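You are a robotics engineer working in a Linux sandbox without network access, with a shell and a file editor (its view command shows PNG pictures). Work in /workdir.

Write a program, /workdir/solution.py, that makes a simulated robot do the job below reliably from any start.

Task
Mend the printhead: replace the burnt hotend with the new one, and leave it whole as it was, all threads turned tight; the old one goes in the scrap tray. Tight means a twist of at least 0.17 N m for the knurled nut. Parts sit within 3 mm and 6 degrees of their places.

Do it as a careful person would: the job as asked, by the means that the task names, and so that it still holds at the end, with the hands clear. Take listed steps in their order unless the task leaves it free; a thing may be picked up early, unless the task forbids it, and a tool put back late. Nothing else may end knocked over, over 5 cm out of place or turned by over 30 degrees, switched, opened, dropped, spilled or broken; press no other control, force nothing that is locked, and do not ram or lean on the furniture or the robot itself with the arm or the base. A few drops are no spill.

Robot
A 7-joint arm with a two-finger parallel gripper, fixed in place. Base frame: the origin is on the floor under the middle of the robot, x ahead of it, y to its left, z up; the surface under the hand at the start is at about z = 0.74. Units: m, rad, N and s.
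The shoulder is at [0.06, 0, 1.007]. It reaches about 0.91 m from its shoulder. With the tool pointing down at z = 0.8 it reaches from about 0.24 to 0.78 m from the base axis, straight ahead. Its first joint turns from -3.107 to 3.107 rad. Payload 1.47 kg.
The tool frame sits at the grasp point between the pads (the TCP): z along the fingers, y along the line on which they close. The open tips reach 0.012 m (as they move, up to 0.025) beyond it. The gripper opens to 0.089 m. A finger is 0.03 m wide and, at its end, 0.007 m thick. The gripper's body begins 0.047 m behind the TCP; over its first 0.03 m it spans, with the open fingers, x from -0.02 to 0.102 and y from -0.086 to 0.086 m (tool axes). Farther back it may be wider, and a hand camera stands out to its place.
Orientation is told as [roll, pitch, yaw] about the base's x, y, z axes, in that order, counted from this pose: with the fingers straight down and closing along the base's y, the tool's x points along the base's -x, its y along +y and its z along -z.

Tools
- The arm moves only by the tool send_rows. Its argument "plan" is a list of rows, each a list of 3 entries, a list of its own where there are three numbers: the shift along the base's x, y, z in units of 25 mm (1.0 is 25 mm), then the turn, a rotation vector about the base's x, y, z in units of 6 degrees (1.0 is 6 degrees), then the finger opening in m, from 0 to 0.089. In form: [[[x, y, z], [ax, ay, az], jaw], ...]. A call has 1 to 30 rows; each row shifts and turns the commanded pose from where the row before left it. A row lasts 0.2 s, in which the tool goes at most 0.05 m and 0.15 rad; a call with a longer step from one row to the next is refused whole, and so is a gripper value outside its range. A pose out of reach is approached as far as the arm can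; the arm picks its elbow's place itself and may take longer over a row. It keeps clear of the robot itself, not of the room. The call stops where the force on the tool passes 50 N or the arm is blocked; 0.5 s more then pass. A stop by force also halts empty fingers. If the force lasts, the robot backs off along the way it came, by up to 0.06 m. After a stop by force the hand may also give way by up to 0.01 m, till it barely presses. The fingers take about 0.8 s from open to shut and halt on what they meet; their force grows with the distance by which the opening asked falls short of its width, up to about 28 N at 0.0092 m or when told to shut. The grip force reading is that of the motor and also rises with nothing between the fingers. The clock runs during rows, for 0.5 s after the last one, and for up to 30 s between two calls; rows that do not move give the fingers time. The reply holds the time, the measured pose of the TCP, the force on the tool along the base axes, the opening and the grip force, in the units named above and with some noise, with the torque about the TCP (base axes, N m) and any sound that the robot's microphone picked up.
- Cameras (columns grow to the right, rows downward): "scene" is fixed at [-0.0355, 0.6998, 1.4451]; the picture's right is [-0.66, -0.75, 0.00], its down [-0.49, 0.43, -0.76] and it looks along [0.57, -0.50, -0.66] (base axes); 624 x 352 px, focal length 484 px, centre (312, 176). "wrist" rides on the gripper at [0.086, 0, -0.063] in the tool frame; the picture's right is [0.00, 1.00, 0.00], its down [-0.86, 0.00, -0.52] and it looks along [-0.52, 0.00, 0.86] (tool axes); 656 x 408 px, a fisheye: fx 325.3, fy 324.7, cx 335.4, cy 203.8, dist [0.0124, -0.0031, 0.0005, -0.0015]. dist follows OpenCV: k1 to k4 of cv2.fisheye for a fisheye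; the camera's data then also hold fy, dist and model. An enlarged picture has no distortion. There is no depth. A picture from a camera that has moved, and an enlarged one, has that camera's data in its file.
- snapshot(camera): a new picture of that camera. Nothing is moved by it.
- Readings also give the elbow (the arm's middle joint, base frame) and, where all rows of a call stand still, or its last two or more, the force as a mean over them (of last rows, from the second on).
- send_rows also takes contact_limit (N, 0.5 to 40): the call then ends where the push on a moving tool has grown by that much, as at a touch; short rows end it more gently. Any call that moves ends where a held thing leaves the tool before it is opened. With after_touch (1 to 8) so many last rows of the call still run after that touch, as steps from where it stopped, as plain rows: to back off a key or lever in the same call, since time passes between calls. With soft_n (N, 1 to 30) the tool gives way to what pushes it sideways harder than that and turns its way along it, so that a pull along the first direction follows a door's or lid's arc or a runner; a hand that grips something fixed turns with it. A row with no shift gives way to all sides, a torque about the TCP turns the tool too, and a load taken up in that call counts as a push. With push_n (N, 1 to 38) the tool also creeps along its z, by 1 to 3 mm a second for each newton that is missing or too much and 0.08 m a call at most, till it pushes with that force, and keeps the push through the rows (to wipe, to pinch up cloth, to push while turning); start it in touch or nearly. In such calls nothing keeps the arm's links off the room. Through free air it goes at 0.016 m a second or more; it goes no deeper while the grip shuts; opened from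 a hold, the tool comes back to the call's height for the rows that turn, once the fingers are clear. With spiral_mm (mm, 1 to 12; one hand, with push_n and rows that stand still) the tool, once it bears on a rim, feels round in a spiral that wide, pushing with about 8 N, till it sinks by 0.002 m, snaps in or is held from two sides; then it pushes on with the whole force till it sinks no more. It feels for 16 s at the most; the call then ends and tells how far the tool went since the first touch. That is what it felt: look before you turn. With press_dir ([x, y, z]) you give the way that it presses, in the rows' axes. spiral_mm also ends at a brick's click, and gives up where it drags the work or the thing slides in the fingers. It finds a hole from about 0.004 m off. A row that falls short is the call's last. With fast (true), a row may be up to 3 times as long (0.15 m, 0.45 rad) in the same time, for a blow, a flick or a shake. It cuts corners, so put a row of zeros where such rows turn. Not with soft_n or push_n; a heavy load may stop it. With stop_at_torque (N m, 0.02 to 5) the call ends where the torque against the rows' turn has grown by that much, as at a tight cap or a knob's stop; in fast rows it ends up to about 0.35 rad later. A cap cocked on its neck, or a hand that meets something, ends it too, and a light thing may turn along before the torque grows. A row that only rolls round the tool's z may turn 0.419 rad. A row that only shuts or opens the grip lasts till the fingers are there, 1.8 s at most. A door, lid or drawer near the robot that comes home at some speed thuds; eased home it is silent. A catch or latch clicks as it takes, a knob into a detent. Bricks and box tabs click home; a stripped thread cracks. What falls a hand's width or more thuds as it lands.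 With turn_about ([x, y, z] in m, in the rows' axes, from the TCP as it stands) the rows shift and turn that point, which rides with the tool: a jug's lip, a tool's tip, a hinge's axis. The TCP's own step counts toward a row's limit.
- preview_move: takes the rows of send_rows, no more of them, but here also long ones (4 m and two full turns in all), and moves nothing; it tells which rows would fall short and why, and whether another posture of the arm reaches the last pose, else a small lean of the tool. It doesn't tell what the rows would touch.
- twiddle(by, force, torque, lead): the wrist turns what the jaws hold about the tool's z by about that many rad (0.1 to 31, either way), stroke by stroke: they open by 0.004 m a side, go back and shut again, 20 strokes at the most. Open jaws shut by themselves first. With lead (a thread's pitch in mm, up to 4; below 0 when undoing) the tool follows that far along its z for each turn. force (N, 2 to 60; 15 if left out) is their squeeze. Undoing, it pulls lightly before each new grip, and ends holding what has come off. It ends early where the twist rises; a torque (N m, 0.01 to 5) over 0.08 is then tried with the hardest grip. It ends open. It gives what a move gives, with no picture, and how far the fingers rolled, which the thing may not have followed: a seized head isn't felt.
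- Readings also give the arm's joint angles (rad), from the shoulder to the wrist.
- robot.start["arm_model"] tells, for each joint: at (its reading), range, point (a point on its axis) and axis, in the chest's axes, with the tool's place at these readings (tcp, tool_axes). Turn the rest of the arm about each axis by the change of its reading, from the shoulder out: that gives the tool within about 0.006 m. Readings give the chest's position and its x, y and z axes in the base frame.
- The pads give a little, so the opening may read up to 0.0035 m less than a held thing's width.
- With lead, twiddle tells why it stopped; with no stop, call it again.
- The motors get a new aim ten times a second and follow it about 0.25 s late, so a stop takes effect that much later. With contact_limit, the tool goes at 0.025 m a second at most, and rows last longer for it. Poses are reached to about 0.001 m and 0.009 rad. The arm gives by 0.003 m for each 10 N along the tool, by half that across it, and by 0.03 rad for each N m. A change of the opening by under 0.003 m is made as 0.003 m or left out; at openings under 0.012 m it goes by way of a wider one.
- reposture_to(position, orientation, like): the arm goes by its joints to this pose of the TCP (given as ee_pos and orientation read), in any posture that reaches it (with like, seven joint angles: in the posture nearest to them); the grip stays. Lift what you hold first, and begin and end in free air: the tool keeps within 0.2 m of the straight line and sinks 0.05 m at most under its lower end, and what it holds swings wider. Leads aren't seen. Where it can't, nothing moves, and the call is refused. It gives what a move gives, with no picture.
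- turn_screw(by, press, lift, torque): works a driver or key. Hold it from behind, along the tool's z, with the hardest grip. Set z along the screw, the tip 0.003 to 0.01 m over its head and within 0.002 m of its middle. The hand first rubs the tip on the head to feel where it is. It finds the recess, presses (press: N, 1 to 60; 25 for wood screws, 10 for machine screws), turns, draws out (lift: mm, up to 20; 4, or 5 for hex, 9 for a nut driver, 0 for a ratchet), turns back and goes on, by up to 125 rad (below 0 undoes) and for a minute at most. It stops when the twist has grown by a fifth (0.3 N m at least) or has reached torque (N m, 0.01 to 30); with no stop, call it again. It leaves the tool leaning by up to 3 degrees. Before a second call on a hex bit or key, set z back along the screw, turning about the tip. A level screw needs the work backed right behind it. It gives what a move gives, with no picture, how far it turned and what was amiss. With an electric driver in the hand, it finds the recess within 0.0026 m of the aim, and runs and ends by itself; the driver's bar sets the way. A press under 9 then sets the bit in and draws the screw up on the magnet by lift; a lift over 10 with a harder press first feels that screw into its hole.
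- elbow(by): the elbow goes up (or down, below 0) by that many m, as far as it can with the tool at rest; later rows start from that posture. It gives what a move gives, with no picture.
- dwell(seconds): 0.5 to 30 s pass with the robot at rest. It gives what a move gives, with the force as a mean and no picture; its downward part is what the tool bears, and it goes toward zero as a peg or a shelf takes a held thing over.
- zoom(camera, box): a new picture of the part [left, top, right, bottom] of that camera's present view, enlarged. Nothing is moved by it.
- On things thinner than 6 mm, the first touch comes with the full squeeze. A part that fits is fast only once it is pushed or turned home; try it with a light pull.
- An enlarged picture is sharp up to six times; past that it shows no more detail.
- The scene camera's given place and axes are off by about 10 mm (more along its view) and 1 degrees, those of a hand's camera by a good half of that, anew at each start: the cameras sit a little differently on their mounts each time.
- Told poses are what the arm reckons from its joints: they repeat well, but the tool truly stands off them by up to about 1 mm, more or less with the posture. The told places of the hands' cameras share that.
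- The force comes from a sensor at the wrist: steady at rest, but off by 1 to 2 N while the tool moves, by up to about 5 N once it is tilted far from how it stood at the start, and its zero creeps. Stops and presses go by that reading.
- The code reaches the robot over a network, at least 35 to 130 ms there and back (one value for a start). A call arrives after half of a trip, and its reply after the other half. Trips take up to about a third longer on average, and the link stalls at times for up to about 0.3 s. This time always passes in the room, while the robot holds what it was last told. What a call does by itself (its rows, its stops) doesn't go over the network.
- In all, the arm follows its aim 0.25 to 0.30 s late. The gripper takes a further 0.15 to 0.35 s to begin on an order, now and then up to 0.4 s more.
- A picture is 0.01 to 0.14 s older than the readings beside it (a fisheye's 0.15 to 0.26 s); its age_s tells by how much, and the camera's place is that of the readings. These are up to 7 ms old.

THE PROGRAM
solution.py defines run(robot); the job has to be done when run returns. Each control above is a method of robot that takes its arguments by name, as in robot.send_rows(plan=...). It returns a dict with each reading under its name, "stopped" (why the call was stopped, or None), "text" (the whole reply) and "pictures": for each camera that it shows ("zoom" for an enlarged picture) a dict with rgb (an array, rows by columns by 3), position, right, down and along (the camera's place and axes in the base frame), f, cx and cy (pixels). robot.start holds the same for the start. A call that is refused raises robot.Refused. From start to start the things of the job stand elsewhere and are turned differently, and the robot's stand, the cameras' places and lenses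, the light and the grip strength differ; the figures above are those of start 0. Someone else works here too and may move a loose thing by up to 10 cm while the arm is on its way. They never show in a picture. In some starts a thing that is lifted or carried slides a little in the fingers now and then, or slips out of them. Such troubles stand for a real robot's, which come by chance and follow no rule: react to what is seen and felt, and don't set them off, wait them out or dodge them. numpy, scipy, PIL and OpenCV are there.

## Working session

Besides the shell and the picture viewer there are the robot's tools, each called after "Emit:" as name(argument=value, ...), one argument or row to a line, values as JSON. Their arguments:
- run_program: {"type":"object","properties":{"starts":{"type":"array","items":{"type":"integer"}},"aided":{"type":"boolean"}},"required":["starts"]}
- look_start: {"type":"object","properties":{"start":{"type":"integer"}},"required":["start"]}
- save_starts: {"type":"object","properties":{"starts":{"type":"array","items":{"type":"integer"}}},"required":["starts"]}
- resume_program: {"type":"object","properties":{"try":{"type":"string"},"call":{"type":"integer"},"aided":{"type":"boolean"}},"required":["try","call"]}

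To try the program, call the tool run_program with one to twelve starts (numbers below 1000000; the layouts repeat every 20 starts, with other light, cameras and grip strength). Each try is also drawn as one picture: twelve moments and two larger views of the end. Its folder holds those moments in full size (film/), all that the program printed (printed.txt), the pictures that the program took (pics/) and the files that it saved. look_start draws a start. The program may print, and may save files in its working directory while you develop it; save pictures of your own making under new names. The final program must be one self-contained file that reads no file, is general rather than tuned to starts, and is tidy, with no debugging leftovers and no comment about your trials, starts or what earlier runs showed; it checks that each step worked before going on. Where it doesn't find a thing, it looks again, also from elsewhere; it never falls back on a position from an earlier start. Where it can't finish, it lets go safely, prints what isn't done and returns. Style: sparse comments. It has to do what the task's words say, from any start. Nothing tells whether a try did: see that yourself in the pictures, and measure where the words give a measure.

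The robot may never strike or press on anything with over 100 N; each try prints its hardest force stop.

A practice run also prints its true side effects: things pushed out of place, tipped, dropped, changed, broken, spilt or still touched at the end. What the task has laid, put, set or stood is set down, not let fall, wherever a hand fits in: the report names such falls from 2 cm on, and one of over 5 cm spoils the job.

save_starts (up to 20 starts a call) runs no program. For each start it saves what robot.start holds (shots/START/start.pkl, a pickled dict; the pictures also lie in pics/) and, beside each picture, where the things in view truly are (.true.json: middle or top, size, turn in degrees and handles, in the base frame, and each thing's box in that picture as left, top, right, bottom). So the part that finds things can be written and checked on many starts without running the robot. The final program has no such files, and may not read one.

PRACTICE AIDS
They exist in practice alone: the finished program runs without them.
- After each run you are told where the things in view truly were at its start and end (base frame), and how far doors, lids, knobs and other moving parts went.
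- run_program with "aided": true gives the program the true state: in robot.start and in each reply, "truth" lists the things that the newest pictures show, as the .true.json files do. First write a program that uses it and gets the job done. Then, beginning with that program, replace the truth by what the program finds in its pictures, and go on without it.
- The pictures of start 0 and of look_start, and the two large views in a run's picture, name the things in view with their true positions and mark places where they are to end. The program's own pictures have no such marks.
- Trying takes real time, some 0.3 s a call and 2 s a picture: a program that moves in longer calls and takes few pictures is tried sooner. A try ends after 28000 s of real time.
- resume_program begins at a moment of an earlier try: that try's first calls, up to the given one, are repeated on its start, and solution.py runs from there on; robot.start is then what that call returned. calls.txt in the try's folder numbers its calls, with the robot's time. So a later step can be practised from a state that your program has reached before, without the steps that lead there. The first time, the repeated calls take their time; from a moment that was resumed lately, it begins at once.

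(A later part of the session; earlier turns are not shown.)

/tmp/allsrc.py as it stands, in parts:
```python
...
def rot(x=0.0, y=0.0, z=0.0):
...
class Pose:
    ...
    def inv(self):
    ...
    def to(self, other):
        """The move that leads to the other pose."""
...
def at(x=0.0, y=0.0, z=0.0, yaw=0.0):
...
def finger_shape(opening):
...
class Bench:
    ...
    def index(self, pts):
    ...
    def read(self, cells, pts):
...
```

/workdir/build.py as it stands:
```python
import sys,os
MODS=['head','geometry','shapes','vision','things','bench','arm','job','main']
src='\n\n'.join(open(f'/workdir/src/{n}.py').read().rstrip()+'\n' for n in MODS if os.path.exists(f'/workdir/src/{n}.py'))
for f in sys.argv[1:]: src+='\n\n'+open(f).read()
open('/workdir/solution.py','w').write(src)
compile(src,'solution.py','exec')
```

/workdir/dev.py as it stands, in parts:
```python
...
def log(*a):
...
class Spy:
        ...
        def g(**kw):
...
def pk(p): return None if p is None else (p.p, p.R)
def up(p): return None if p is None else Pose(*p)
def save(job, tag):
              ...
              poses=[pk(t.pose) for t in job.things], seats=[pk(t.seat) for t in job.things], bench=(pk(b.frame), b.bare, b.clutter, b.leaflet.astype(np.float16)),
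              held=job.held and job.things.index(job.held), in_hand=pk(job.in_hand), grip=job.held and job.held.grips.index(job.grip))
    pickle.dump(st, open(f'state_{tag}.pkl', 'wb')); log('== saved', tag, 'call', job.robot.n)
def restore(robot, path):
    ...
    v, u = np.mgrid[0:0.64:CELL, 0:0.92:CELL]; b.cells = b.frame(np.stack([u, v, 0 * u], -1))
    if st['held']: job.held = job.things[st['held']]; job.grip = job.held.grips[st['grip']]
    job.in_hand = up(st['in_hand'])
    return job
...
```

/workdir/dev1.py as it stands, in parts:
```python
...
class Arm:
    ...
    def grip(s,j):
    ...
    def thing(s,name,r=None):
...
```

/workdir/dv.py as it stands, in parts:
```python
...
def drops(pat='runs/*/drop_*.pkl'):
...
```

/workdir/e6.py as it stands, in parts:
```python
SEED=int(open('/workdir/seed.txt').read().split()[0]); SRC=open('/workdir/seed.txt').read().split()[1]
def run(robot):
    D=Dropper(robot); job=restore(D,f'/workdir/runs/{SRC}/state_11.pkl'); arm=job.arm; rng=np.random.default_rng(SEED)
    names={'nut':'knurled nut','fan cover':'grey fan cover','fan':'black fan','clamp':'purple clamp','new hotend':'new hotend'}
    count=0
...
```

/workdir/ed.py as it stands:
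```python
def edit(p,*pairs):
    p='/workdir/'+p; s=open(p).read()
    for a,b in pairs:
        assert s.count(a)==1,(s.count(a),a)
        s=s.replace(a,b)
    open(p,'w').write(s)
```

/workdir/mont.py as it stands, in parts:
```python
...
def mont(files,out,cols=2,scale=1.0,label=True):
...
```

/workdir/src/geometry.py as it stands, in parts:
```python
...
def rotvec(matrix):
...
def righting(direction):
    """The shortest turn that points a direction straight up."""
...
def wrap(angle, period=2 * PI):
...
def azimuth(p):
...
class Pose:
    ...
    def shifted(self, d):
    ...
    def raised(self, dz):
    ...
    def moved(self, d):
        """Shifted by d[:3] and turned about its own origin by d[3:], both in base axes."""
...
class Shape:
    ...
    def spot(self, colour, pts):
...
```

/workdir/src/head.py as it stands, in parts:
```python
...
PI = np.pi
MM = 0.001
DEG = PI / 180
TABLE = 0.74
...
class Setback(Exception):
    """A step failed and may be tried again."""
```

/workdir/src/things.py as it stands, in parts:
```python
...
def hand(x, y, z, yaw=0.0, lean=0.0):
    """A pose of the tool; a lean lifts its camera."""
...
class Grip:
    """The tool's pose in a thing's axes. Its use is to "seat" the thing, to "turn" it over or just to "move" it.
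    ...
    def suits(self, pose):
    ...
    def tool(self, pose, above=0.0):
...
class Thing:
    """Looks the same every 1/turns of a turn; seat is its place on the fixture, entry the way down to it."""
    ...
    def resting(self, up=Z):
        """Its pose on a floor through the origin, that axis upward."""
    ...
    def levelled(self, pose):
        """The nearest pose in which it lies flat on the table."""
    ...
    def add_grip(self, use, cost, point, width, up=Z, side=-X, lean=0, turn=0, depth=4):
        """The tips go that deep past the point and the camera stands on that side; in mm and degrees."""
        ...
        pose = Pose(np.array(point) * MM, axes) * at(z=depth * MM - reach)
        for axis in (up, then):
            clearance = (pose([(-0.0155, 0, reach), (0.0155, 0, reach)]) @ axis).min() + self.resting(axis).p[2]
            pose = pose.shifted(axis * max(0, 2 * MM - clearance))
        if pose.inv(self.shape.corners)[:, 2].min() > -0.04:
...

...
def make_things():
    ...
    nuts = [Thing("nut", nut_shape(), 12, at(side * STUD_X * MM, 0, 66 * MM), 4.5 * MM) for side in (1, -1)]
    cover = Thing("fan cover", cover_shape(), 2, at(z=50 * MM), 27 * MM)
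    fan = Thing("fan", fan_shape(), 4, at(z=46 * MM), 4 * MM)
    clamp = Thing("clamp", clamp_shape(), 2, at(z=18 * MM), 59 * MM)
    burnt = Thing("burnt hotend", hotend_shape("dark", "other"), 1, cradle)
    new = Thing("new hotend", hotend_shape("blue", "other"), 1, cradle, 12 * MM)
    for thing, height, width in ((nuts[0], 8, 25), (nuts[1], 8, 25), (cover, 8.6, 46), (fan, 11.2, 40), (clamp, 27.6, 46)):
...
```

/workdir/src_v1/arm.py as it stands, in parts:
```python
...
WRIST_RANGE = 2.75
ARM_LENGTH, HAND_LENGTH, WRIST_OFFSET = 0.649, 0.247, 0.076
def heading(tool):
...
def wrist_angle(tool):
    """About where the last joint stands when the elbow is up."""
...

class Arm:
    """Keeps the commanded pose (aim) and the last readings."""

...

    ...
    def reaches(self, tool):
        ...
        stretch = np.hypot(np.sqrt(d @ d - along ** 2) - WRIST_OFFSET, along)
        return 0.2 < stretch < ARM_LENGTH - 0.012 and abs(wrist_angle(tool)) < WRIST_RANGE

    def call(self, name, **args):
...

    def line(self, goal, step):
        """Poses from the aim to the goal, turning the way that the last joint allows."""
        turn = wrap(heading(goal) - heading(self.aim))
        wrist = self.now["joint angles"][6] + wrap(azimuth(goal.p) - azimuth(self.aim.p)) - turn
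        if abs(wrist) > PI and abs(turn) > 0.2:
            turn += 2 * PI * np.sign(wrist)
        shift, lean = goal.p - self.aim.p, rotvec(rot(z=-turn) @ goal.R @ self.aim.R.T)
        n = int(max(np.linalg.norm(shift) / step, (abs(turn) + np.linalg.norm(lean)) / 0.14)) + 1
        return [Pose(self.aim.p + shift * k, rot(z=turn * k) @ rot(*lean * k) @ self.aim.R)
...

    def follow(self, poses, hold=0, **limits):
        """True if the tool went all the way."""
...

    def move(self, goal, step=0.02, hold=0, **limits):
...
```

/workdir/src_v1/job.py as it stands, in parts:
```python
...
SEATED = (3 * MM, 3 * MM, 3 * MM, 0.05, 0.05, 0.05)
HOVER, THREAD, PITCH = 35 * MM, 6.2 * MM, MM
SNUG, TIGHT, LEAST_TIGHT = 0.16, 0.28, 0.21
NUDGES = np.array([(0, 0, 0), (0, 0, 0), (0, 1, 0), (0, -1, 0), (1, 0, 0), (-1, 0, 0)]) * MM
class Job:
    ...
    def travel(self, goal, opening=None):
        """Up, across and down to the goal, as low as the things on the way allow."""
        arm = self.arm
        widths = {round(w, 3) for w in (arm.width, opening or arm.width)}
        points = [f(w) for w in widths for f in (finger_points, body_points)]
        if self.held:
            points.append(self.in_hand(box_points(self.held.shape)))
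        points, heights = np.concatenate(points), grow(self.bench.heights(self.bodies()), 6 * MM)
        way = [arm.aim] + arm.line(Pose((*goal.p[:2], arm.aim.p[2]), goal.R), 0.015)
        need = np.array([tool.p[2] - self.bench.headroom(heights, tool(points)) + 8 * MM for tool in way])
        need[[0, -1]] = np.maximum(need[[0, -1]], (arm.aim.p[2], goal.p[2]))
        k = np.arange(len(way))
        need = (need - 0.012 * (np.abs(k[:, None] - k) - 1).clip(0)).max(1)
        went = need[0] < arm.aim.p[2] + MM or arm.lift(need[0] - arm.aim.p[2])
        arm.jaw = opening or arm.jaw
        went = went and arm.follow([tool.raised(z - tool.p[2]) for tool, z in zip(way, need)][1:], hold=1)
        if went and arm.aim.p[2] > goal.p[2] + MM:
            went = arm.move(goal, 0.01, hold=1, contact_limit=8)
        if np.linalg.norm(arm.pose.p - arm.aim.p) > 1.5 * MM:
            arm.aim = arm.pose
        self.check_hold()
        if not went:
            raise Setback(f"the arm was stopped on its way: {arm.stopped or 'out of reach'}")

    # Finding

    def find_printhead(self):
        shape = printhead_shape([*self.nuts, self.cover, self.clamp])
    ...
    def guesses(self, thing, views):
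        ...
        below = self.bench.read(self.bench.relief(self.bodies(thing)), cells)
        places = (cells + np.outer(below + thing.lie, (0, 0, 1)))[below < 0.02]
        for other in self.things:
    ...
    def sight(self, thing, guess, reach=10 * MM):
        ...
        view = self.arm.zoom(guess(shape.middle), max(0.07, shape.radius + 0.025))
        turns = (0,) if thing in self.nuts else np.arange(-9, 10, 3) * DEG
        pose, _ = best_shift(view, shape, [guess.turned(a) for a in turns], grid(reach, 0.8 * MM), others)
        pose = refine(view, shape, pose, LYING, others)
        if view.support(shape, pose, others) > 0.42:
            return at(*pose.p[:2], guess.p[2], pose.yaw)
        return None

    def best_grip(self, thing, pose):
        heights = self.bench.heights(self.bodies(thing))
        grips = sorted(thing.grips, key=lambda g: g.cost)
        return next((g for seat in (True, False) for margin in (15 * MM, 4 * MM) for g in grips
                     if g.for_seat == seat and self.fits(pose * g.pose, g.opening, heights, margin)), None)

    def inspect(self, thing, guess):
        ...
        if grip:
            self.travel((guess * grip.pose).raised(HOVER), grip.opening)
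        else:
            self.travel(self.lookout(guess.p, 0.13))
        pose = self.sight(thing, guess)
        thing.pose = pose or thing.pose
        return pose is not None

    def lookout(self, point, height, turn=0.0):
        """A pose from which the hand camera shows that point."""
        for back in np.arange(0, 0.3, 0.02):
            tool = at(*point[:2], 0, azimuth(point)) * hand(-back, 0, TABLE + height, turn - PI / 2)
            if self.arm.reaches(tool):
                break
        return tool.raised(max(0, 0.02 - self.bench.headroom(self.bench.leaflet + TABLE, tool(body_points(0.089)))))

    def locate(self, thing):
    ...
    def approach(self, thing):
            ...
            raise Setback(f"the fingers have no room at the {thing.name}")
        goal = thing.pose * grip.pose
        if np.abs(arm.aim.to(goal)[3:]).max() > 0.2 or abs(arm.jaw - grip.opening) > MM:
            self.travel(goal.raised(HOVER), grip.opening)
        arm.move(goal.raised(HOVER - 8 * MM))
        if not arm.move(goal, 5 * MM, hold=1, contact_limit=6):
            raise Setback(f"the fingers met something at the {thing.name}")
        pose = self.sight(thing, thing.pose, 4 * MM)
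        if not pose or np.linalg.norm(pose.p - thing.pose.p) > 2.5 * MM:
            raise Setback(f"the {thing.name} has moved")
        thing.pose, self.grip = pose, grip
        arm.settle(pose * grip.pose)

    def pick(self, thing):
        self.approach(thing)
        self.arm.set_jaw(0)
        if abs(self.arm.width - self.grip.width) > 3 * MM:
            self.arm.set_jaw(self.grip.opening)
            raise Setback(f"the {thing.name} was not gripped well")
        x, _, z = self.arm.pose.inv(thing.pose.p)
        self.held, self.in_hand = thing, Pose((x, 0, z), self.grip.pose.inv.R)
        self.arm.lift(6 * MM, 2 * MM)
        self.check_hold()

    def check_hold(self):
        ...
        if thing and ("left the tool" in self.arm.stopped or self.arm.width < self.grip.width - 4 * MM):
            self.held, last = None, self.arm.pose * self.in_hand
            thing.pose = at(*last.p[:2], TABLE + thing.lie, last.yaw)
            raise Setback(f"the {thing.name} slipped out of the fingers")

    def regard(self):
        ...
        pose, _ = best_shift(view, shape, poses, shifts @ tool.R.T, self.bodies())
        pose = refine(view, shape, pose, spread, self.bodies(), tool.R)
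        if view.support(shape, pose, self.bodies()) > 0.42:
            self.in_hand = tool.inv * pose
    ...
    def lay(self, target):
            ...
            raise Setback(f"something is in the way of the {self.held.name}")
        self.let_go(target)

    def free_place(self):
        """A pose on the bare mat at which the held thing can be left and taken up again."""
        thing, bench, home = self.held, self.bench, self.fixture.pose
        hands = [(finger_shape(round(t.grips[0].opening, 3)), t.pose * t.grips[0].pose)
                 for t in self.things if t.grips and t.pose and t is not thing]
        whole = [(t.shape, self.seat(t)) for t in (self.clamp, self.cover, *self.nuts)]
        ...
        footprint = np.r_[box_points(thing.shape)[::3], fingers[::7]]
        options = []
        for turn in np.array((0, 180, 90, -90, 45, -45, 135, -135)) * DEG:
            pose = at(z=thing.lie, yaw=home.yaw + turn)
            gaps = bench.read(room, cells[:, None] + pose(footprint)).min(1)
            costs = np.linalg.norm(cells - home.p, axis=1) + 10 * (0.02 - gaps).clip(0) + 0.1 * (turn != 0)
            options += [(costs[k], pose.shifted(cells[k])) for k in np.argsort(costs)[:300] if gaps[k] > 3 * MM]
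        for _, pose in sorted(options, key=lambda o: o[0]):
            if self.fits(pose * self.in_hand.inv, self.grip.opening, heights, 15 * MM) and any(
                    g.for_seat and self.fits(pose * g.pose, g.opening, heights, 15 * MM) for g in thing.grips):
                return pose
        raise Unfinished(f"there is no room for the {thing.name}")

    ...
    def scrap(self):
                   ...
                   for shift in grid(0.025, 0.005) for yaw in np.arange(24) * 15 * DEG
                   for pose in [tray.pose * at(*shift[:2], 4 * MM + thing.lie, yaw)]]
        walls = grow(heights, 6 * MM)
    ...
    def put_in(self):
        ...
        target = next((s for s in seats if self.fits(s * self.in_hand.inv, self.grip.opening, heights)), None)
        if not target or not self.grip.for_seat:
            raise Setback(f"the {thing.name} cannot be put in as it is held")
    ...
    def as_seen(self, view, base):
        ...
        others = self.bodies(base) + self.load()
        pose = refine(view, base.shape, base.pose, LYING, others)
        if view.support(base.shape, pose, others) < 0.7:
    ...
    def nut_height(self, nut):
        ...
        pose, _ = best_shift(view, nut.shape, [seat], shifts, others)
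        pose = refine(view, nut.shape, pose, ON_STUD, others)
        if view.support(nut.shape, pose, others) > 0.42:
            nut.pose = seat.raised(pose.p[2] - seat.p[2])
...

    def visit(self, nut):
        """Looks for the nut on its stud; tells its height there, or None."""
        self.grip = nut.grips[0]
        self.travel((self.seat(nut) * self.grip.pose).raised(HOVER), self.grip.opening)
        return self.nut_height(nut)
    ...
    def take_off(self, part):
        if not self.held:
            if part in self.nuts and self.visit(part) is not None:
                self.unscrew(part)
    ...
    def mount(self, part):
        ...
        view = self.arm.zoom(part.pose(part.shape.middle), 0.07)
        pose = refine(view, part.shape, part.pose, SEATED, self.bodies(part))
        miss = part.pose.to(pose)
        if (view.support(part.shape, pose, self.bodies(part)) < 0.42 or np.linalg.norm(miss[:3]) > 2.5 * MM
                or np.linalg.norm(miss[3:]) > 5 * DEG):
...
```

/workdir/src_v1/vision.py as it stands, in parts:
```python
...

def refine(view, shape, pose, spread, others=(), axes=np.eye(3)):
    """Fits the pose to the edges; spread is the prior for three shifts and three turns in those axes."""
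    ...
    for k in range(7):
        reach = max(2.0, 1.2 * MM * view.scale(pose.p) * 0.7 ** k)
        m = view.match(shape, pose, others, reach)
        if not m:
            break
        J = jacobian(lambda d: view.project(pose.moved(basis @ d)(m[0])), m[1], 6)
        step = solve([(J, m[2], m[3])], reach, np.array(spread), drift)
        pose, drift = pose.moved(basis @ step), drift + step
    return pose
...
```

View /tmp/m.png

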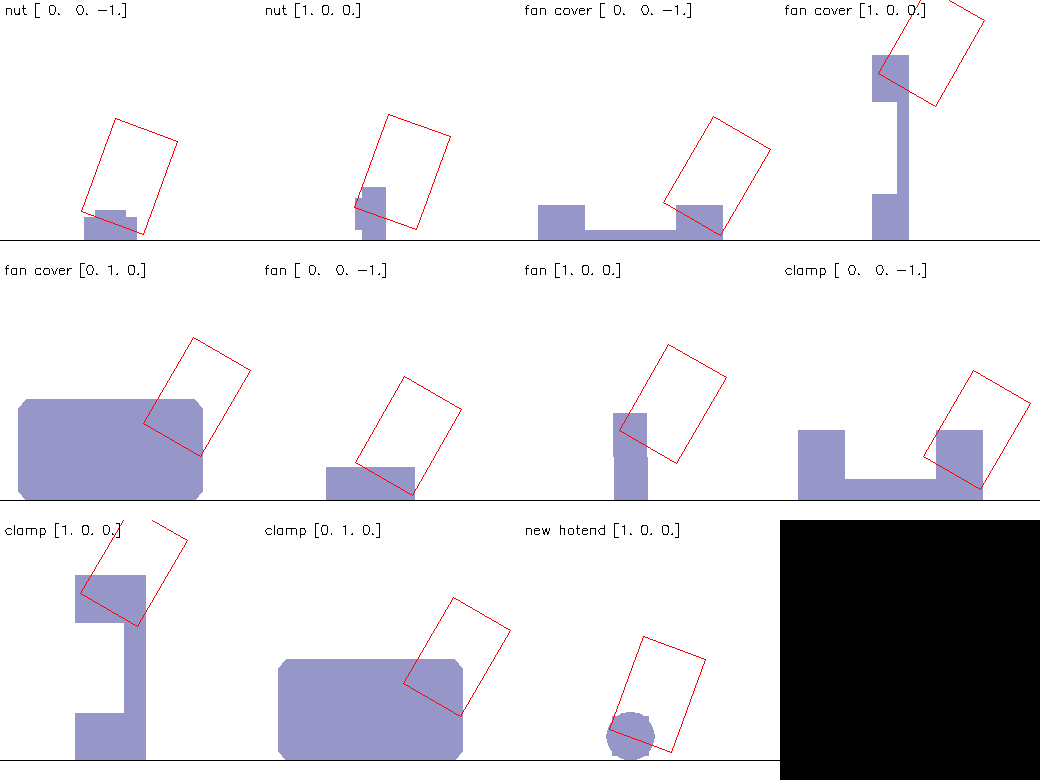

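```bash
cd /workdir
python3 - <<'E'
from ed import edit
edit('src/things.py',('''        for axis in (up, then):
''','''        for axis, way in ((up, up), (then, side * (turn > 0))):
'''),("pose = pose.shifted(axis * max(0, 2 * MM - clearance))","pose = pose.shifted(way * max(0, 2 * MM - clearance))"))
edit('src/arm.py',('''        return 0.2 < stretch < ARM_LENGTH - 0.012 and abs(wrist_angle(tool)) < WRIST_RANGE
''','''        # The hand can lean far only across the arm.
        least, most = (0, WRIST_RANGE) if tool.R[2, 2] < -0.8 else (0.9, 2.3)
        return 0.2 < stretch < ARM_LENGTH - 0.012 and least <= abs(wrist_angle(tool)) < most
'''))
edit('src/vision.py',('''def refine(view, shape, pose, spread, others=(), axes=np.eye(3)):''','''def refine(views, shape, pose, spread, others=(), axes=np.eye(3)):'''),
('''        reach = max(2.0, 1.2 * MM * view.scale(pose.p) * 0.7 ** k)
        m = view.match(shape, pose, others, reach)
        if not m:
            break
        J = jacobian(lambda d: view.project(pose.moved(basis @ d)(m[0])), m[1], 6)
        step = solve([(J, m[2], m[3])], reach, np.array(spread), drift)
''','''        reach, rows = max(2.0, 1.2 * MM * views[0].scale(pose.p) * 0.7 ** k), []
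        for view in views:
            m = view.match(shape, pose, others, reach)
            if m:
                rows.append((jacobian(lambda d: view.project(pose.moved(basis @ d)(m[0])), m[1], 6), m[2], m[3]))
        if not rows:
            break
        step = solve(rows, reach, np.array(spread), drift)
'''))
edit('src/job.py',
("places = (cells + np.outer(below + thing.lie, (0, 0, 1)))[below < 0.02]","places = (cells + np.outer(below, Z) + thing.resting().p)[below < 0.06]"),
('''        turns = (0,) if thing in self.nuts else np.arange(-9, 10, 3) * DEG
''','''        turns = (0,) if thing in self.nuts and abs(guess.R[2, 2]) > 0.9 else np.arange(-9, 10, 3) * DEG
'''),
('''        pose = refine(view, shape, pose, LYING, others)
        if view.support(shape, pose, others) > 0.42:
            return at(*pose.p[:2], guess.p[2], pose.yaw)
        return None
''','''        pose = refine([view], shape, pose, LYING, others)
        return guess.moved(guess.to(pose) * IN_PLANE) if view.support(shape, pose, others) > SURE else None
'''),
('''        grips = sorted(thing.grips, key=lambda g: g.cost)
        return next((g for seat in (True, False) for margin in (15 * MM, 4 * MM) for g in grips
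                     if g.for_seat == seat and self.fits(pose * g.pose, g.opening, heights, margin)), None)
''','''        options = [(grip.cost + extra, margin, grip) for grip in thing.grips if grip.suits(pose)
                   for extra, margin in ((0, ROOMY), (20, 4 * MM))]
        return next((grip for _, margin, grip in sorted(options, key=lambda o: o[0])
                     if self.fits(grip.tool(pose), grip.opening, heights, margin)), None)
'''),
("self.travel((guess * grip.pose).raised(HOVER), grip.opening)\n        else:\n            self.travel(self.lookout(guess.p, 0.13))","self.travel(grip.tool(guess, HOVER), grip.opening)\n        else:\n            self.travel(self.lookout(guess.p, 0.13))"),
('''        goal = thing.pose * grip.pose
        if np.abs(arm.aim.to(goal)[3:]).max() > 0.2 or abs(arm.jaw - grip.opening) > MM:
            self.travel(goal.raised(HOVER), grip.opening)
        arm.move(goal.raised(HOVER - 8 * MM))
        if not arm.move(goal, 5 * MM, hold=1, contact_limit=6):
            raise Setback(f"the fingers met something at the {thing.name}")
''','''        goal, self.grip = grip.tool(thing.pose), grip
        if np.abs(arm.aim.to(goal)[3:]).max() > 0.2 or abs(arm.jaw - grip.opening) > MM:
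            self.travel(grip.tool(thing.pose, HOVER), grip.opening)
        arm.move(grip.tool(thing.pose, HOVER - 8 * MM))
        if not arm.move(goal, 5 * MM, hold=1, contact_limit=6):
            self.misgrip(thing, f"the fingers met something at the {thing.name}")
'''),
('''        thing.pose, self.grip = pose, grip
        arm.settle(pose * grip.pose)
''','''        thing.pose = pose
        arm.settle(grip.tool(pose))

    def misgrip(self, thing, reason):
        """Backs away; next time the thing is looked at anew and another grip is preferred."""
        self.arm.set_jaw(self.grip.opening)
        self.arm.move(self.grip.tool(thing.pose, HOVER), 0.01)
        self.grip.cost += 10
        thing.last_seen, thing.pose = thing.pose(thing.shape.middle), None
        raise Setback(reason)
'''),
('''        self.approach(thing)
        self.arm.set_jaw(0)
        if abs(self.arm.width - self.grip.width) > 3 * MM:
            self.arm.set_jaw(self.grip.opening)
            raise Setback(f"the {thing.name} was not gripped well")
        x, _, z = self.arm.pose.inv(thing.pose.p)
        self.held, self.in_hand = thing, Pose((x, 0, z), self.grip.pose.inv.R)
        self.arm.lift(6 * MM, 2 * MM)
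        self.check_hold()
''','''        arm = self.arm
        self.approach(thing)
        arm.set_jaw(0)
        if abs(arm.width - self.grip.width) > 3 * MM:
            self.misgrip(thing, f"the {thing.name} was not gripped well")
        if thing is self.new and self.grip.use == "seat" and arm.width < self.grip.width - MM:
            # Its block is flatter than it is wide.
            arm.set_jaw(self.grip.opening)
            thing.pose = thing.pose * Pose(R=righting(X))
            raise Setback(f"the {thing.name} lies on its side")
        x, _, z = arm.pose.inv(thing.pose.p)
        self.held, self.in_hand = thing, Pose((x, self.grip.pose.inv.p[1], z), self.grip.pose.inv.R)
        arm.lift(6 * MM, 2 * MM)
        self.check_hold()

    def fetch(self, part):
        """Takes the part as its seat needs it, after laying it out anew as often as that takes."""
        for _ in range(7):
            if self.held:
                self.park()
            self.pick(part)
            if self.grip.use == "seat" and part.pose.tilt < 4 * DEG:
                return
        raise Setback(f"the {part.name} could not be taken the right way up")
'''),
('''            self.held, last = None, self.arm.pose * self.in_hand
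            thing.pose = at(*last.p[:2], TABLE + thing.lie, last.yaw)
''','''            self.held, thing.pose, thing.last_seen = None, None, (self.arm.pose * self.in_hand)(thing.shape.middle)
'''),
('''        pose = refine(view, shape, pose, spread, self.bodies(), tool.R)
        if view.support(shape, pose, self.bodies()) > 0.42:''','''        pose = refine([view], shape, pose, spread, self.bodies(), tool.R)
        if view.support(shape, pose, self.bodies()) > SURE:'''),
('''        self.let_go(target)

    def free_place''','''        self.let_go(self.held.levelled(target) if self.grip.use == "turn" else target)

    def free_place'''),
('''        hands = [(finger_shape(round(t.grips[0].opening, 3)), t.pose * t.grips[0].pose)
''','''        hands = [(finger_shape(round(t.grips[0].opening, 3)), t.grips[0].tool(t.pose))
'''),
("            pose = at(z=thing.lie, yaw=home.yaw + turn)\n","            pose = at(yaw=home.yaw + turn) * rest\n"),
("        options = []\n        for turn in","        rest, options = thing.resting(self.grip.then), []\n        for turn in"),
('''        for _, pose in sorted(options, key=lambda o: o[0]):
            if self.fits(pose * self.in_hand.inv, self.grip.opening, heights, 15 * MM) and any(
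                    g.for_seat and self.fits(pose * g.pose, g.opening, heights, 15 * MM) for g in thing.grips):
                return pose
''','''        onward = [grip for grip in thing.grips if grip.use != "move" and grip.suits(rest)]
        for _, pose in sorted(options, key=lambda o: o[0]):
            if self.fits(pose * self.in_hand.inv, self.grip.opening, heights, ROOMY) and any(
                    self.fits(grip.tool(thing.levelled(pose)), grip.opening, heights, ROOMY) for grip in onward):
                return pose
'''),
("for pose in [tray.pose * at(*shift[:2], 4 * MM + thing.lie, yaw)]]","for pose in [tray.pose * at(*shift[:2], 4 * MM, yaw) * thing.resting()]]"),
("        if not target or not self.grip.for_seat:","        if not target:"),
("        pose = refine(view, base.shape, base.pose, LYING, others)","        pose = refine([view], base.shape, base.pose, LYING, others)"),
('''        pose = refine(view, nut.shape, pose, ON_STUD, others)
        if view.support(nut.shape, pose, others) > 0.42:''','''        pose = refine([view], nut.shape, pose, ON_STUD, others)
        if view.support(nut.shape, pose, others) > SURE:'''),
("self.travel((self.seat(nut) * self.grip.pose).raised(HOVER), self.grip.opening)","self.travel(self.grip.tool(self.seat(nut), HOVER), self.grip.opening)"),
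('''        if self.held:
            self.park()
        self.pick(part)
        self.put_in()
''','''        self.fetch(part)
        self.put_in()
'''),
("pose = refine(view, part.shape, part.pose, SEATED, self.bodies(part))","pose = refine([view], part.shape, part.pose, SEATED, self.bodies(part))"),
("self.bodies(part)) < 0.42 or","self.bodies(part)) < SURE or"),
('''        if self.held:
            self.park()
        if np.linalg.norm((nut.pose.p - self.seat(nut).p)[:2]) > 0.03 or self.visit(nut) is None:
            self.pick(nut)
''','''        if self.held or not self.on_stud(nut):
            self.fetch(nut)
'''),
("if part in self.nuts and self.visit(part) is not None:","if part in self.nuts and self.on_stud(part):"),
('''    def visit(self, nut):
        """Looks for the nut on its stud; tells its height there, or None."""
        self.grip = nut.grips[0]
''','''    def on_stud(self, nut):
        if not nut.pose:
            self.locate(nut)
        if np.linalg.norm(nut.pose.p - self.seat(nut).p) > 0.01 or nut.pose.tilt > 4 * DEG:
            return False
        self.grip = nut.grips[0]
'''),
("self.grip.opening)\n        return self.nut_height(nut)\n","self.grip.opening)\n        return self.nut_height(nut) is not None\n"),
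("HOVER, THREAD, PITCH = 35 * MM, 6.2 * MM, MM\n","IN_PLANE = np.array((1, 1, 0, 0, 0, 1))\nSURE = 0.5\nHOVER, ROOMY, THREAD, PITCH = 35 * MM, 15 * MM, 6.2 * MM, MM\n"),
)
edit('dev.py',("if st['held']: job.held = job.things[st['held']]; job.grip = job.held.grips[st['grip']]","if st['held']: job.held = job.things[st['held']]; job.grip = job.held.grips[st['grip']]\n    for t, p in zip(job.things, st.get('last', [])): t.last_seen = p"),
("held=job.held and","last=[t.last_seen for t in job.things], held=job.held and"))
E
cat > e7.py <<'E'
SRC=open('/workdir/seed.txt').read().split()[1]; WHICH=open('/workdir/seed.txt').read().split()[2:]
NAMES={'nut':'knurled nut','fan cover':'grey fan cover','fan':'black fan','clamp':'purple clamp','new hotend':'new hotend','burnt hotend':'burnt hotend'}
def true_of(job,t,near):
    c=[x for x in job.robot.last_truth if x['name']==NAMES[t.name] and 'centre' in x]
    return min(c,key=lambda x:np.linalg.norm(np.array(x['centre'])-near)) if c else None
N=[0]
def record(job,t):
    arm=job.arm; p=t.pose(t.shape.middle); views=[]
    job.travel(job.lookout(p,0.22),0.089); views.append(arm.snapshot()); c=true_of(job,t,p)
    for turn in (-0.7,0.7):
        job.travel(job.lookout(p,p[2]-TABLE+0.12,turn)); views.append(arm.zoom(p+np.random.default_rng(N[0]).uniform(-.012,.012,3)*(1,1,0),0.08))
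    pickle.dump(dict(name=t.name,ok=False,last=p,truth=c,views=[(x.pic,x.tool.p,0.089) for x in views],mount=(pk(arm.mount.told),pk(arm.mount.pose),arm.mount.cast),poses=[pk(x.pose) for x in job.things],idx=job.things.index(t),src=SRC),open(f'drop_{N[0]:02d}.pkl','wb')); N[0]+=1
    return f"[up{t.pose.R[2].round(1)} err{np.round((c['centre']-p)*1e3)} t{c['tilt']}]" if c else '[unseen]'
def run(robot):
    job=restore(robot,f'/workdir/runs/{SRC}/state_7.pkl'); arm=job.arm
    T=dict(nut=job.nuts[0],cover=job.cover,fan=job.fan,clamp=job.clamp,new=job.new)
    for name in WHICH:
        t=T[name]; res=[]; grips=t.grips
        pt,w,lean,turn=dict(nut=((0,0,8.5),25,20,75),cover=((-30,0,8),46,30,90),fan=((-8,0,7.5),40,30,90),clamp=((-30,0,16),46,30,90),new=((0,0,0),61,20,75))[name]
        try:
            t.grips=[g for g in grips if g.use=='move']
            t.add_grip('turn',0,pt,w,Z,X if name=='new' else -X,-lean,turn); t.add_grip('turn',0,pt,w,-X,-Z,-lean,turn)
            for k in range(8):
                if t.pose.R[2,0 if name=='new' else 2]*(1 if name=='new' else -1)>0.9: break
                job.pick(t); u=job.grip.use; job.park(); res.append(u)
                if u=='turn' and t.pose.R[2,2]<-0.9: res.append(record(job,t))
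            t.grips=grips
            for k in range(8):
                if t.pose.R[2,2]>0.9: break
                job.pick(t); u=job.grip.use; job.park(); res.append(u)
                if u=='turn': res.append(record(job,t))
        except Exception as e:
            res.append(repr(e)); log(traceback.format_exc()); print(name,*res); break
        print(name,*res)
E
grep "saved 7" runs/020_start12/log.txt; echo "1 020_start12 nut fan clamp cover new" > seed.txt; python3 build.py dev.py e7.py
```

```text
== saved 7 call 319
```

Emit:
resume_program(
  try="020_start12",
  call=319,
  aided=true,
)

```text
start 12: the program ran to its end; ended at 494 s after 30 calls; force stops 0; side effects: ph nut1 is still touched; picture: runs/025_start12/film.png
truly, at the start (base frame, m): new hotend middle [0.42, -0.341, 0.751], turned -25.0 degrees; purple clamp middle [0.414, -0.244, 0.774], turned -135.0 degrees; black fan middle [0.414, -0.244, 0.793], turned -135.0 degrees; grey fan cover middle [0.414, -0.244, 0.798], turned -135.0 degrees; knurled nut middle [0.437, -0.221, 0.813], turned -135.0 degrees; knurled nut middle [0.39, -0.267, 0.813], turned -135.0 degrees; burnt hotend middle [0.408, -0.239, 0.769], turned -135.0 degrees; scrap tray top [0.498, -0.034, 0.744], turned -158.0 degrees; scrap tray middle [0.498, -0.034, 0.753], turned -158.0 degrees
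truly, at the end (base frame, m): new hotend middle [0.42, -0.341, 0.751], turned -25.0 degrees; purple clamp middle [0.391, -0.102, 0.756], turned -135.0 degrees; black fan middle [0.538, -0.148, 0.747], turned -135.0 degrees; grey fan cover middle [0.261, -0.345, 0.748], turned -135.0 degrees; knurled nut middle [0.306, -0.278, 0.747], turned -164.0 degrees; knurled nut middle [0.276, -0.432, 0.758], turned 135.0 degrees; burnt hotend middle [0.5, -0.038, 0.755], turned -83.0 degrees; scrap tray top [0.498, -0.034, 0.744], turned -158.0 degrees; leaflet middle [0.536, -0.438, 0.873], turned -135.0 degrees; scrap tray middle [0.498, -0.034, 0.753], turned -158.0 degrees
nut turn Unfinished('there is no room for the nut')
```

```bash
cd /workdir && grep -v "^  [0-9]" runs/025_start12/log.txt | cut -c1-200 | tail -20; tail -22 runs/025_start12/log.txt | grep "^  [0-9]" | cut -c1-220 | tail -8
```

```text
    fit#321 nut support 0.73 colour 0.82 [481.1, -170.7, 740.0] yaw -135.0 tilt 0.0 fx [-99.5, -3.9, 0.0] yaw -0.0 tilt 0.0
    fit#325 nut support 0.75 colour 0.71 [480.9, -171.0, 740.0] yaw -135.0 tilt 0.0 fx [-99.0, -3.8, 0.0] yaw -0.0 tilt 0.0
    fit#335 nut (held) support 0.93 colour 0.54 [281.8, -425.1, 780.7] yaw -135.3 tilt 74.7 fx [221.4, 34.8, 40.7] yaw -0.4 tilt 74.7
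    fit#342 nut support 0.63 colour 0.96 [280.7, -427.6, 752.0] yaw -133.2 tilt 90.0 fx [223.9, 35.8, 12.0] yaw 1.8 tilt 90.0
    fit#345 nut support 0.65 colour 0.49 [279.9, -429.1, 752.0] yaw -135.7 tilt 90.0 fx [225.6, 36.3, 12.0] yaw -0.7 tilt 90.0
!! Unfinished there is no room for the nut
Traceback (most recent call last):
  File "solution.py", line 1599, in run
    job.pick(t); u=job.grip.use; job.park(); res.append(u)
                                 ~~~~~~~~^^
  File "solution.py", line 1239, in park
    target = self.free_place()
  File "solution.py", line 1234, in free_place
    raise Unfinished(f"there is no room for the {thing.name}")
<run_path>.Unfinished: there is no room for the nut

  340  {'n': 5, 'd': [0.0, 0.0, 35.0]} t482.9 [0.2638,-0.4441,0.8052] [0.005,0.96,-2.353] [0.3,0.0,-0.4] 0.0356 0.2 0.04 j3,7 -0.361 -2.667 
  341  {'n': 11, 'd': [24.4, 24.7, 1.6]} t485.8 [0.2882,-0.4188,0.8063] [-0.003,-0.347,-2.356] [-0.2,-0.3,-0.6] 0.0356 0.1 0.0 j3,7 -0.897 -1.66 
  343  {'n': 1, 'd': [-3.2, -2.6, -8.0]} t486.9 [0.2845,-0.4214,0.7989] [-0.003,-0.347,-2.325] [0.0,-0.1,-0.1] 0.0356 0.0 0.0 j3,7 -0.876 -1.696 
  344  {'contact_limit': 6, 'n': 7, 'd': [0.0, 0.0, -27.0]} t488.9 [0.2852,-0.4221,0.7718] [-0.003,-0.347,-2.326] [-0.1,-0.4,-0.2] 0.0356 0.0 -0.01 j3,7 -0.801 -1.712 
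  346  {'n': 1, 'd': [0.1, -1.4, -0.1]} t490.0 [0.2851,-0.4231,0.7718] [0.0,-0.349,-2.36] [0.0,0.1,-0.2] 0.0356 0.0 -0.01 j3,7 -0.806 -1.686 
  347  {'n': 1, 'd': [0.1, -0.4, -0.0]} t490.8 [0.2851,-0.4239,0.7718] [0.0,-0.349,-2.36] [0.1,-0.5,-0.3] 0.0356 0.1 -0.02 j3,7 -0.803 -1.688 
  348  {'n': 1, 'd': [0.0, 0.0, 0.0]} t492.0 [0.2854,-0.4228,0.7718] [0.0,-0.349,-2.36] [0.0,-0.1,-0.1] 0.0248 27.5 -0.01 j3,7 -0.805 -1.686 
  349  {'n': 4, 'd': [0.0, 0.0, 6.0]} t493.5 [0.2852,-0.4233,0.7775] [-0.002,-0.349,-2.36] [-0.2,-0.2,-0.6] 0.0248 27.9 0.0 j3,7 -0.817 -1.684 
```

```bash
cd /workdir && cat > t17.py <<'E'
from vt import *
from scipy.optimize import least_squares
st=pickle.load(open('shots/0/start.pkl','rb')); M=st['arm_model']; chest=np.array(st['chest position'])
print(np.array(M['range']).round(2).tolist())
P,A,Q0=np.array(M['point']),np.array(M['axis']),np.array(M['at'])
def fk(q):
    T=Pose()
    for p,a,d in zip(P,A,q-Q0):
        R=rot(*a*d); T=T*Pose(p-R@p,R)
    return (T*Pose(M['tcp'],np.array(M['tool_axes']).T)).shifted(chest)
def ik(tool,q):
    r=least_squares(lambda q:np.r_[fk(q).to(tool)*[10,10,10,1,1,1],q[2]],q); return r.x,r.cost
for lean in (60,-30):
  for r in (0.35,0.45,0.55,0.65):
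    out=[]
    for w in (0,0.3,0.6,0.9,1.2,1.5,1.8,2.1,2.4,2.7):
        q=np.array([0,0,0,1.9,0,1.4,w])
        for l in np.linspace(0,lean,5): q,c=ik(hand(r,0,0.79,-PI-w,l*DEG),q)
        out.append(f"{w}:{q[6]:.1f}/{q[5]:.1f}/{q[4]:.1f}" if c<1e-6 else f"{w}:x")
    print(lean,r,*out)
E
python3 t17.py; python3 - <<'E'
import re,glob,numpy as np
for d in sorted(glob.glob('/workdir/runs/020*/log.txt')):
    a=np.array(re.findall(r'j3,7 (\S+) (\S+)',open(d).read()),float)[3:]
    if len(a): print(d[-19:-8],a.min(0),a.max(0),end='; ')
E
```

```text
[[-3.05, 3.05], [-2.02, 2.06], [-3.05, 3.05], [-0.05, 3.16], [-3.05, 3.05], [-1.66, 3.11], [-3.05, 3.05]]
60 0.35 0:-0.0/-2.0/-0.0 0.3:3.0/0.9/-2.4 0.6:3.0/1.0/-1.9 0.9:2.9/1.1/-1.5 1.2:2.9/1.1/-1.2 1.5:2.8/1.2/-0.9 1.8:2.8/1.3/-0.7 2.1:2.9/1.4/-0.5 2.4:2.9/1.5/-0.4 2.7:3.0/1.6/-0.2
60 0.45 0:-0.0/-1.6/0.0 0.3:3.0/0.9/-2.6 0.6:2.9/0.9/-2.1 0.9:2.8/1.0/-1.6 1.2:2.7/1.1/-1.3 1.5:2.7/1.3/-1.0 1.8:2.7/1.4/-0.8 2.1:2.8/1.6/-0.6 2.4:2.8/1.7/-0.4 2.7:2.9/1.8/-0.2
60 0.55 0:-0.0/-1.2/0.0 0.3:2.9/0.7/-2.6 0.6:2.8/0.8/-2.1 0.9:2.7/1.0/-1.7 1.2:2.6/1.1/-1.3 1.5:2.6/1.3/-1.0 1.8:2.6/1.5/-0.8 2.1:2.6/1.7/-0.6 2.4:2.7/2.0/-0.5 2.7:2.8/2.3/-0.3
60 0.65 0:-0.0/-1.0/0.0 0.3:2.8/0.6/-2.6 0.6:2.6/0.7/-2.0 0.9:2.5/0.9/-1.6 1.2:2.4/1.1/-1.3 1.5:2.4/1.4/-1.0 1.8:2.4/1.7/-0.8 2.1:x 2.4:x 2.7:x
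-30 0.35 0:0.0/1.1/-0.0 0.3:0.1/1.1/0.1 0.6:0.3/1.0/0.3 0.9:0.4/1.0/0.4 1.2:0.5/0.9/0.5 1.5:0.6/0.8/0.7 1.8:0.8/0.7/0.9 2.1:0.9/0.6/1.1 2.4:1.0/0.4/1.4 2.7:0.9/0.2/1.9
-30 0.45 0:0.0/1.2/-0.0 0.3:0.2/1.2/0.1 0.6:0.3/1.2/0.3 0.9:0.5/1.1/0.4 1.2:0.6/1.0/0.5 1.5:0.7/0.8/0.7 1.8:0.8/0.7/0.9 2.1:1.0/0.5/1.1 2.4:1.0/0.4/1.4 2.7:1.0/0.2/1.8
-30 0.55 0:0.0/1.4/0.0 0.3:0.2/1.4/0.1 0.6:0.4/1.3/0.2 0.9:0.5/1.2/0.4 1.2:0.7/1.1/0.5 1.5:0.8/0.9/0.6 1.8:1.0/0.8/0.8 2.1:1.1/0.6/1.0 2.4:1.2/0.4/1.2 2.7:1.3/0.2/1.5
-30 0.65 0:-0.0/1.9/-0.0 0.3:0.2/1.8/0.1 0.6:0.5/1.6/0.2 0.9:0.6/1.5/0.4 1.2:0.8/1.3/0.5 1.5:1.0/1.1/0.6 1.8:1.1/0.9/0.7 2.1:1.3/0.6/0.9 2.4:1.5/0.4/1.0 2.7:1.7/0.2/1.1
020_start10 [-0.003 -1.14 ] [0.387 2.18 ]; 020_start11 [-0.101 -2.227] [0.887 2.229]; 020_start12 [-0.66  -2.618] [0.346 1.911]; 020_start15 [ 0.105 -1.223] [0.202 2.149]; 020_start17 [-0.304 -2.457] [0.44  2.007]; 020_start19 [-0.508 -1.574] [0.072 1.628]; /020_start2 [-0.422 -2.443] [0.538 2.258]; /020_start3 [ 0.091 -1.04 ] [0.737 2.36 ]; /020_start5 [-0.513 -2.274] [0.653 2.627]; /020_start6 [-0.806 -2.615] [0.332 1.888]; /020_start7 [ 0.141 -2.683] [0.904 2.136]; /020_start8 [-0.141 -2.37 ] [0.693 2.334]; 
```

```bash
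cd /workdir && python3 - <<'E'
from ed import edit
s=open('src/arm.py').read()
a=s.index("    def line(self"); b=s.index("    def follow(")
s=s[:a]+'''    def line(self, goal, step):
        """Poses from the aim to the goal. The hand takes on and gives up a steep lean on the spot."""
        stops = [self.aim, goal]
        if np.linalg.norm(self.aim.to(goal)[3:]) > 0.5:
            stops[1:1] = [hand(*tool.p, heading(tool)) for tool in stops if leans_far(tool)]
        return [tool for a, b in zip(stops, stops[1:]) for tool in leg(a, b, step)]

'''+s[b:]
open('src/arm.py','w').write(s)
edit('src/arm.py',('''class Arm:
''','''def leans_far(tool):
    return tool.R[2, 2] > -0.8


def leg(start, goal, step):
    """Poses from the start to the goal, turning the way that the last joint allows."""
    turn = wrap(heading(goal) - heading(start))
    wrist = wrist_angle(start) + wrap(azimuth(goal.p) - azimuth(start.p)) - turn
    if abs(wrist) > PI and abs(turn) > 0.2:
        turn += 2 * PI * np.sign(wrist)
    shift, lean = goal.p - start.p, rotvec(rot(z=-turn) @ goal.R @ start.R.T)
    n = int(max(np.linalg.norm(shift) / step, (abs(turn) + np.linalg.norm(lean)) / 0.14)) + 1
    return [Pose(start.p + shift * k, rot(z=turn * k) @ rot(*lean * k) @ start.R) for k in np.arange(1, n + 1) / n]


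class Arm:
'''),("(0, WRIST_RANGE) if tool.R[2, 2] < -0.8 else (0.9, 2.3)","(0.9, 2.3) if leans_far(tool) else (0, WRIST_RANGE)"))
edit('e7.py',("if g.use=='move']","if g.use=='move' or g.up[2]<-0.9]"))
E
python3 build.py dev.py e7.py
```

```text
(no output)
```

Emit:
resume_program(
  try="020_start12",
  call=319,
  aided=true,
)

```text
start 12: the program ran to its end; ended at 1124 s after 441 calls; force stops 0; side effects: ph hot end is still touched; picture: runs/026_start12/film.png
truly, at the start (base frame, m): new hotend middle [0.42, -0.341, 0.751], turned -25.0 degrees; purple clamp middle [0.414, -0.244, 0.774], turned -135.0 degrees; black fan middle [0.414, -0.244, 0.793], turned -135.0 degrees; grey fan cover middle [0.414, -0.244, 0.798], turned -135.0 degrees; knurled nut middle [0.437, -0.221, 0.813], turned -135.0 degrees; knurled nut middle [0.39, -0.267, 0.813], turned -135.0 degrees; burnt hotend middle [0.408, -0.239, 0.769], turned -135.0 degrees; scrap tray top [0.498, -0.034, 0.744], turned -158.0 degrees; scrap tray middle [0.498, -0.034, 0.753], turned -158.0 degrees
truly, at the end (base frame, m): new hotend middle [0.567, -0.138, 0.756], turned -135.0 degrees; purple clamp middle [0.322, -0.169, 0.756], turned -135.0 degrees; black fan middle [0.511, -0.185, 0.747], turned -135.0 degrees; burnt hotend middle [0.5, -0.038, 0.755], turned -83.0 degrees; scrap tray top [0.498, -0.034, 0.744], turned -158.0 degrees; scrap tray middle [0.498, -0.034, 0.753], turned -158.0 degrees; leaflet middle [0.536, -0.438, 0.873], turned -135.0 degrees; orange filament spool middle [0.739, 0.18, 0.816], turned -130.0 degrees
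nut turn turn [up[-0. -0. -1.] err[0. 0. 3.] t165] turn [up[ 0.9 -0.5 -0. ] err[-2. -1.  1.] t90] turn [up[0. 0. 1.] err[-2. -2.  0.] t0]
fan turn turn [up[-0.  0. -1.] err[ 0. -1. -1.] t180] turn [up[-1. -0. -0.] err[0. 0. 0.] t90] turn [up[-0. -0.  1.] err[ 1.  2. -0.] t0]
clamp turn turn [up[-0. -0. -1.] err[-1.  0.  0.] t180] turn [up[ 1. -0. -0.] err[ 0. -1.  0.] t90] turn [up[-0. -0.  1.] err[-1.  1.  0.] t0]
cover turn turn [up[-0. -0. -1.] err[-0. -0.  0.] t180] turn [up[ 1. -0. -0.] err[-0. -0.  0.] t90] turn [up[-0. -0.  1.] err[-0.  0.  0.] t0]
new move Unfinished('there is no room for the new hotend')
```

```bash
cd /workdir && python3 - <<'E'
from dv import *
ims=[]
for d in drops('runs/026*/drop_*.pkl'):
    if d['truth']['tilt']>5:
        for v in d['V'][1:]:
            im=v.rgb[...,::-1].copy(); cv2.putText(im,d['file'][-7:-4]+' '+d['name'],(4,22),0,0.8,(0,255,255),2); ims.append(im)
print(ims[0].shape); mont(ims,'/tmp/m.png',4,0.62)
E
```

```text
(656, 656, 3)
```

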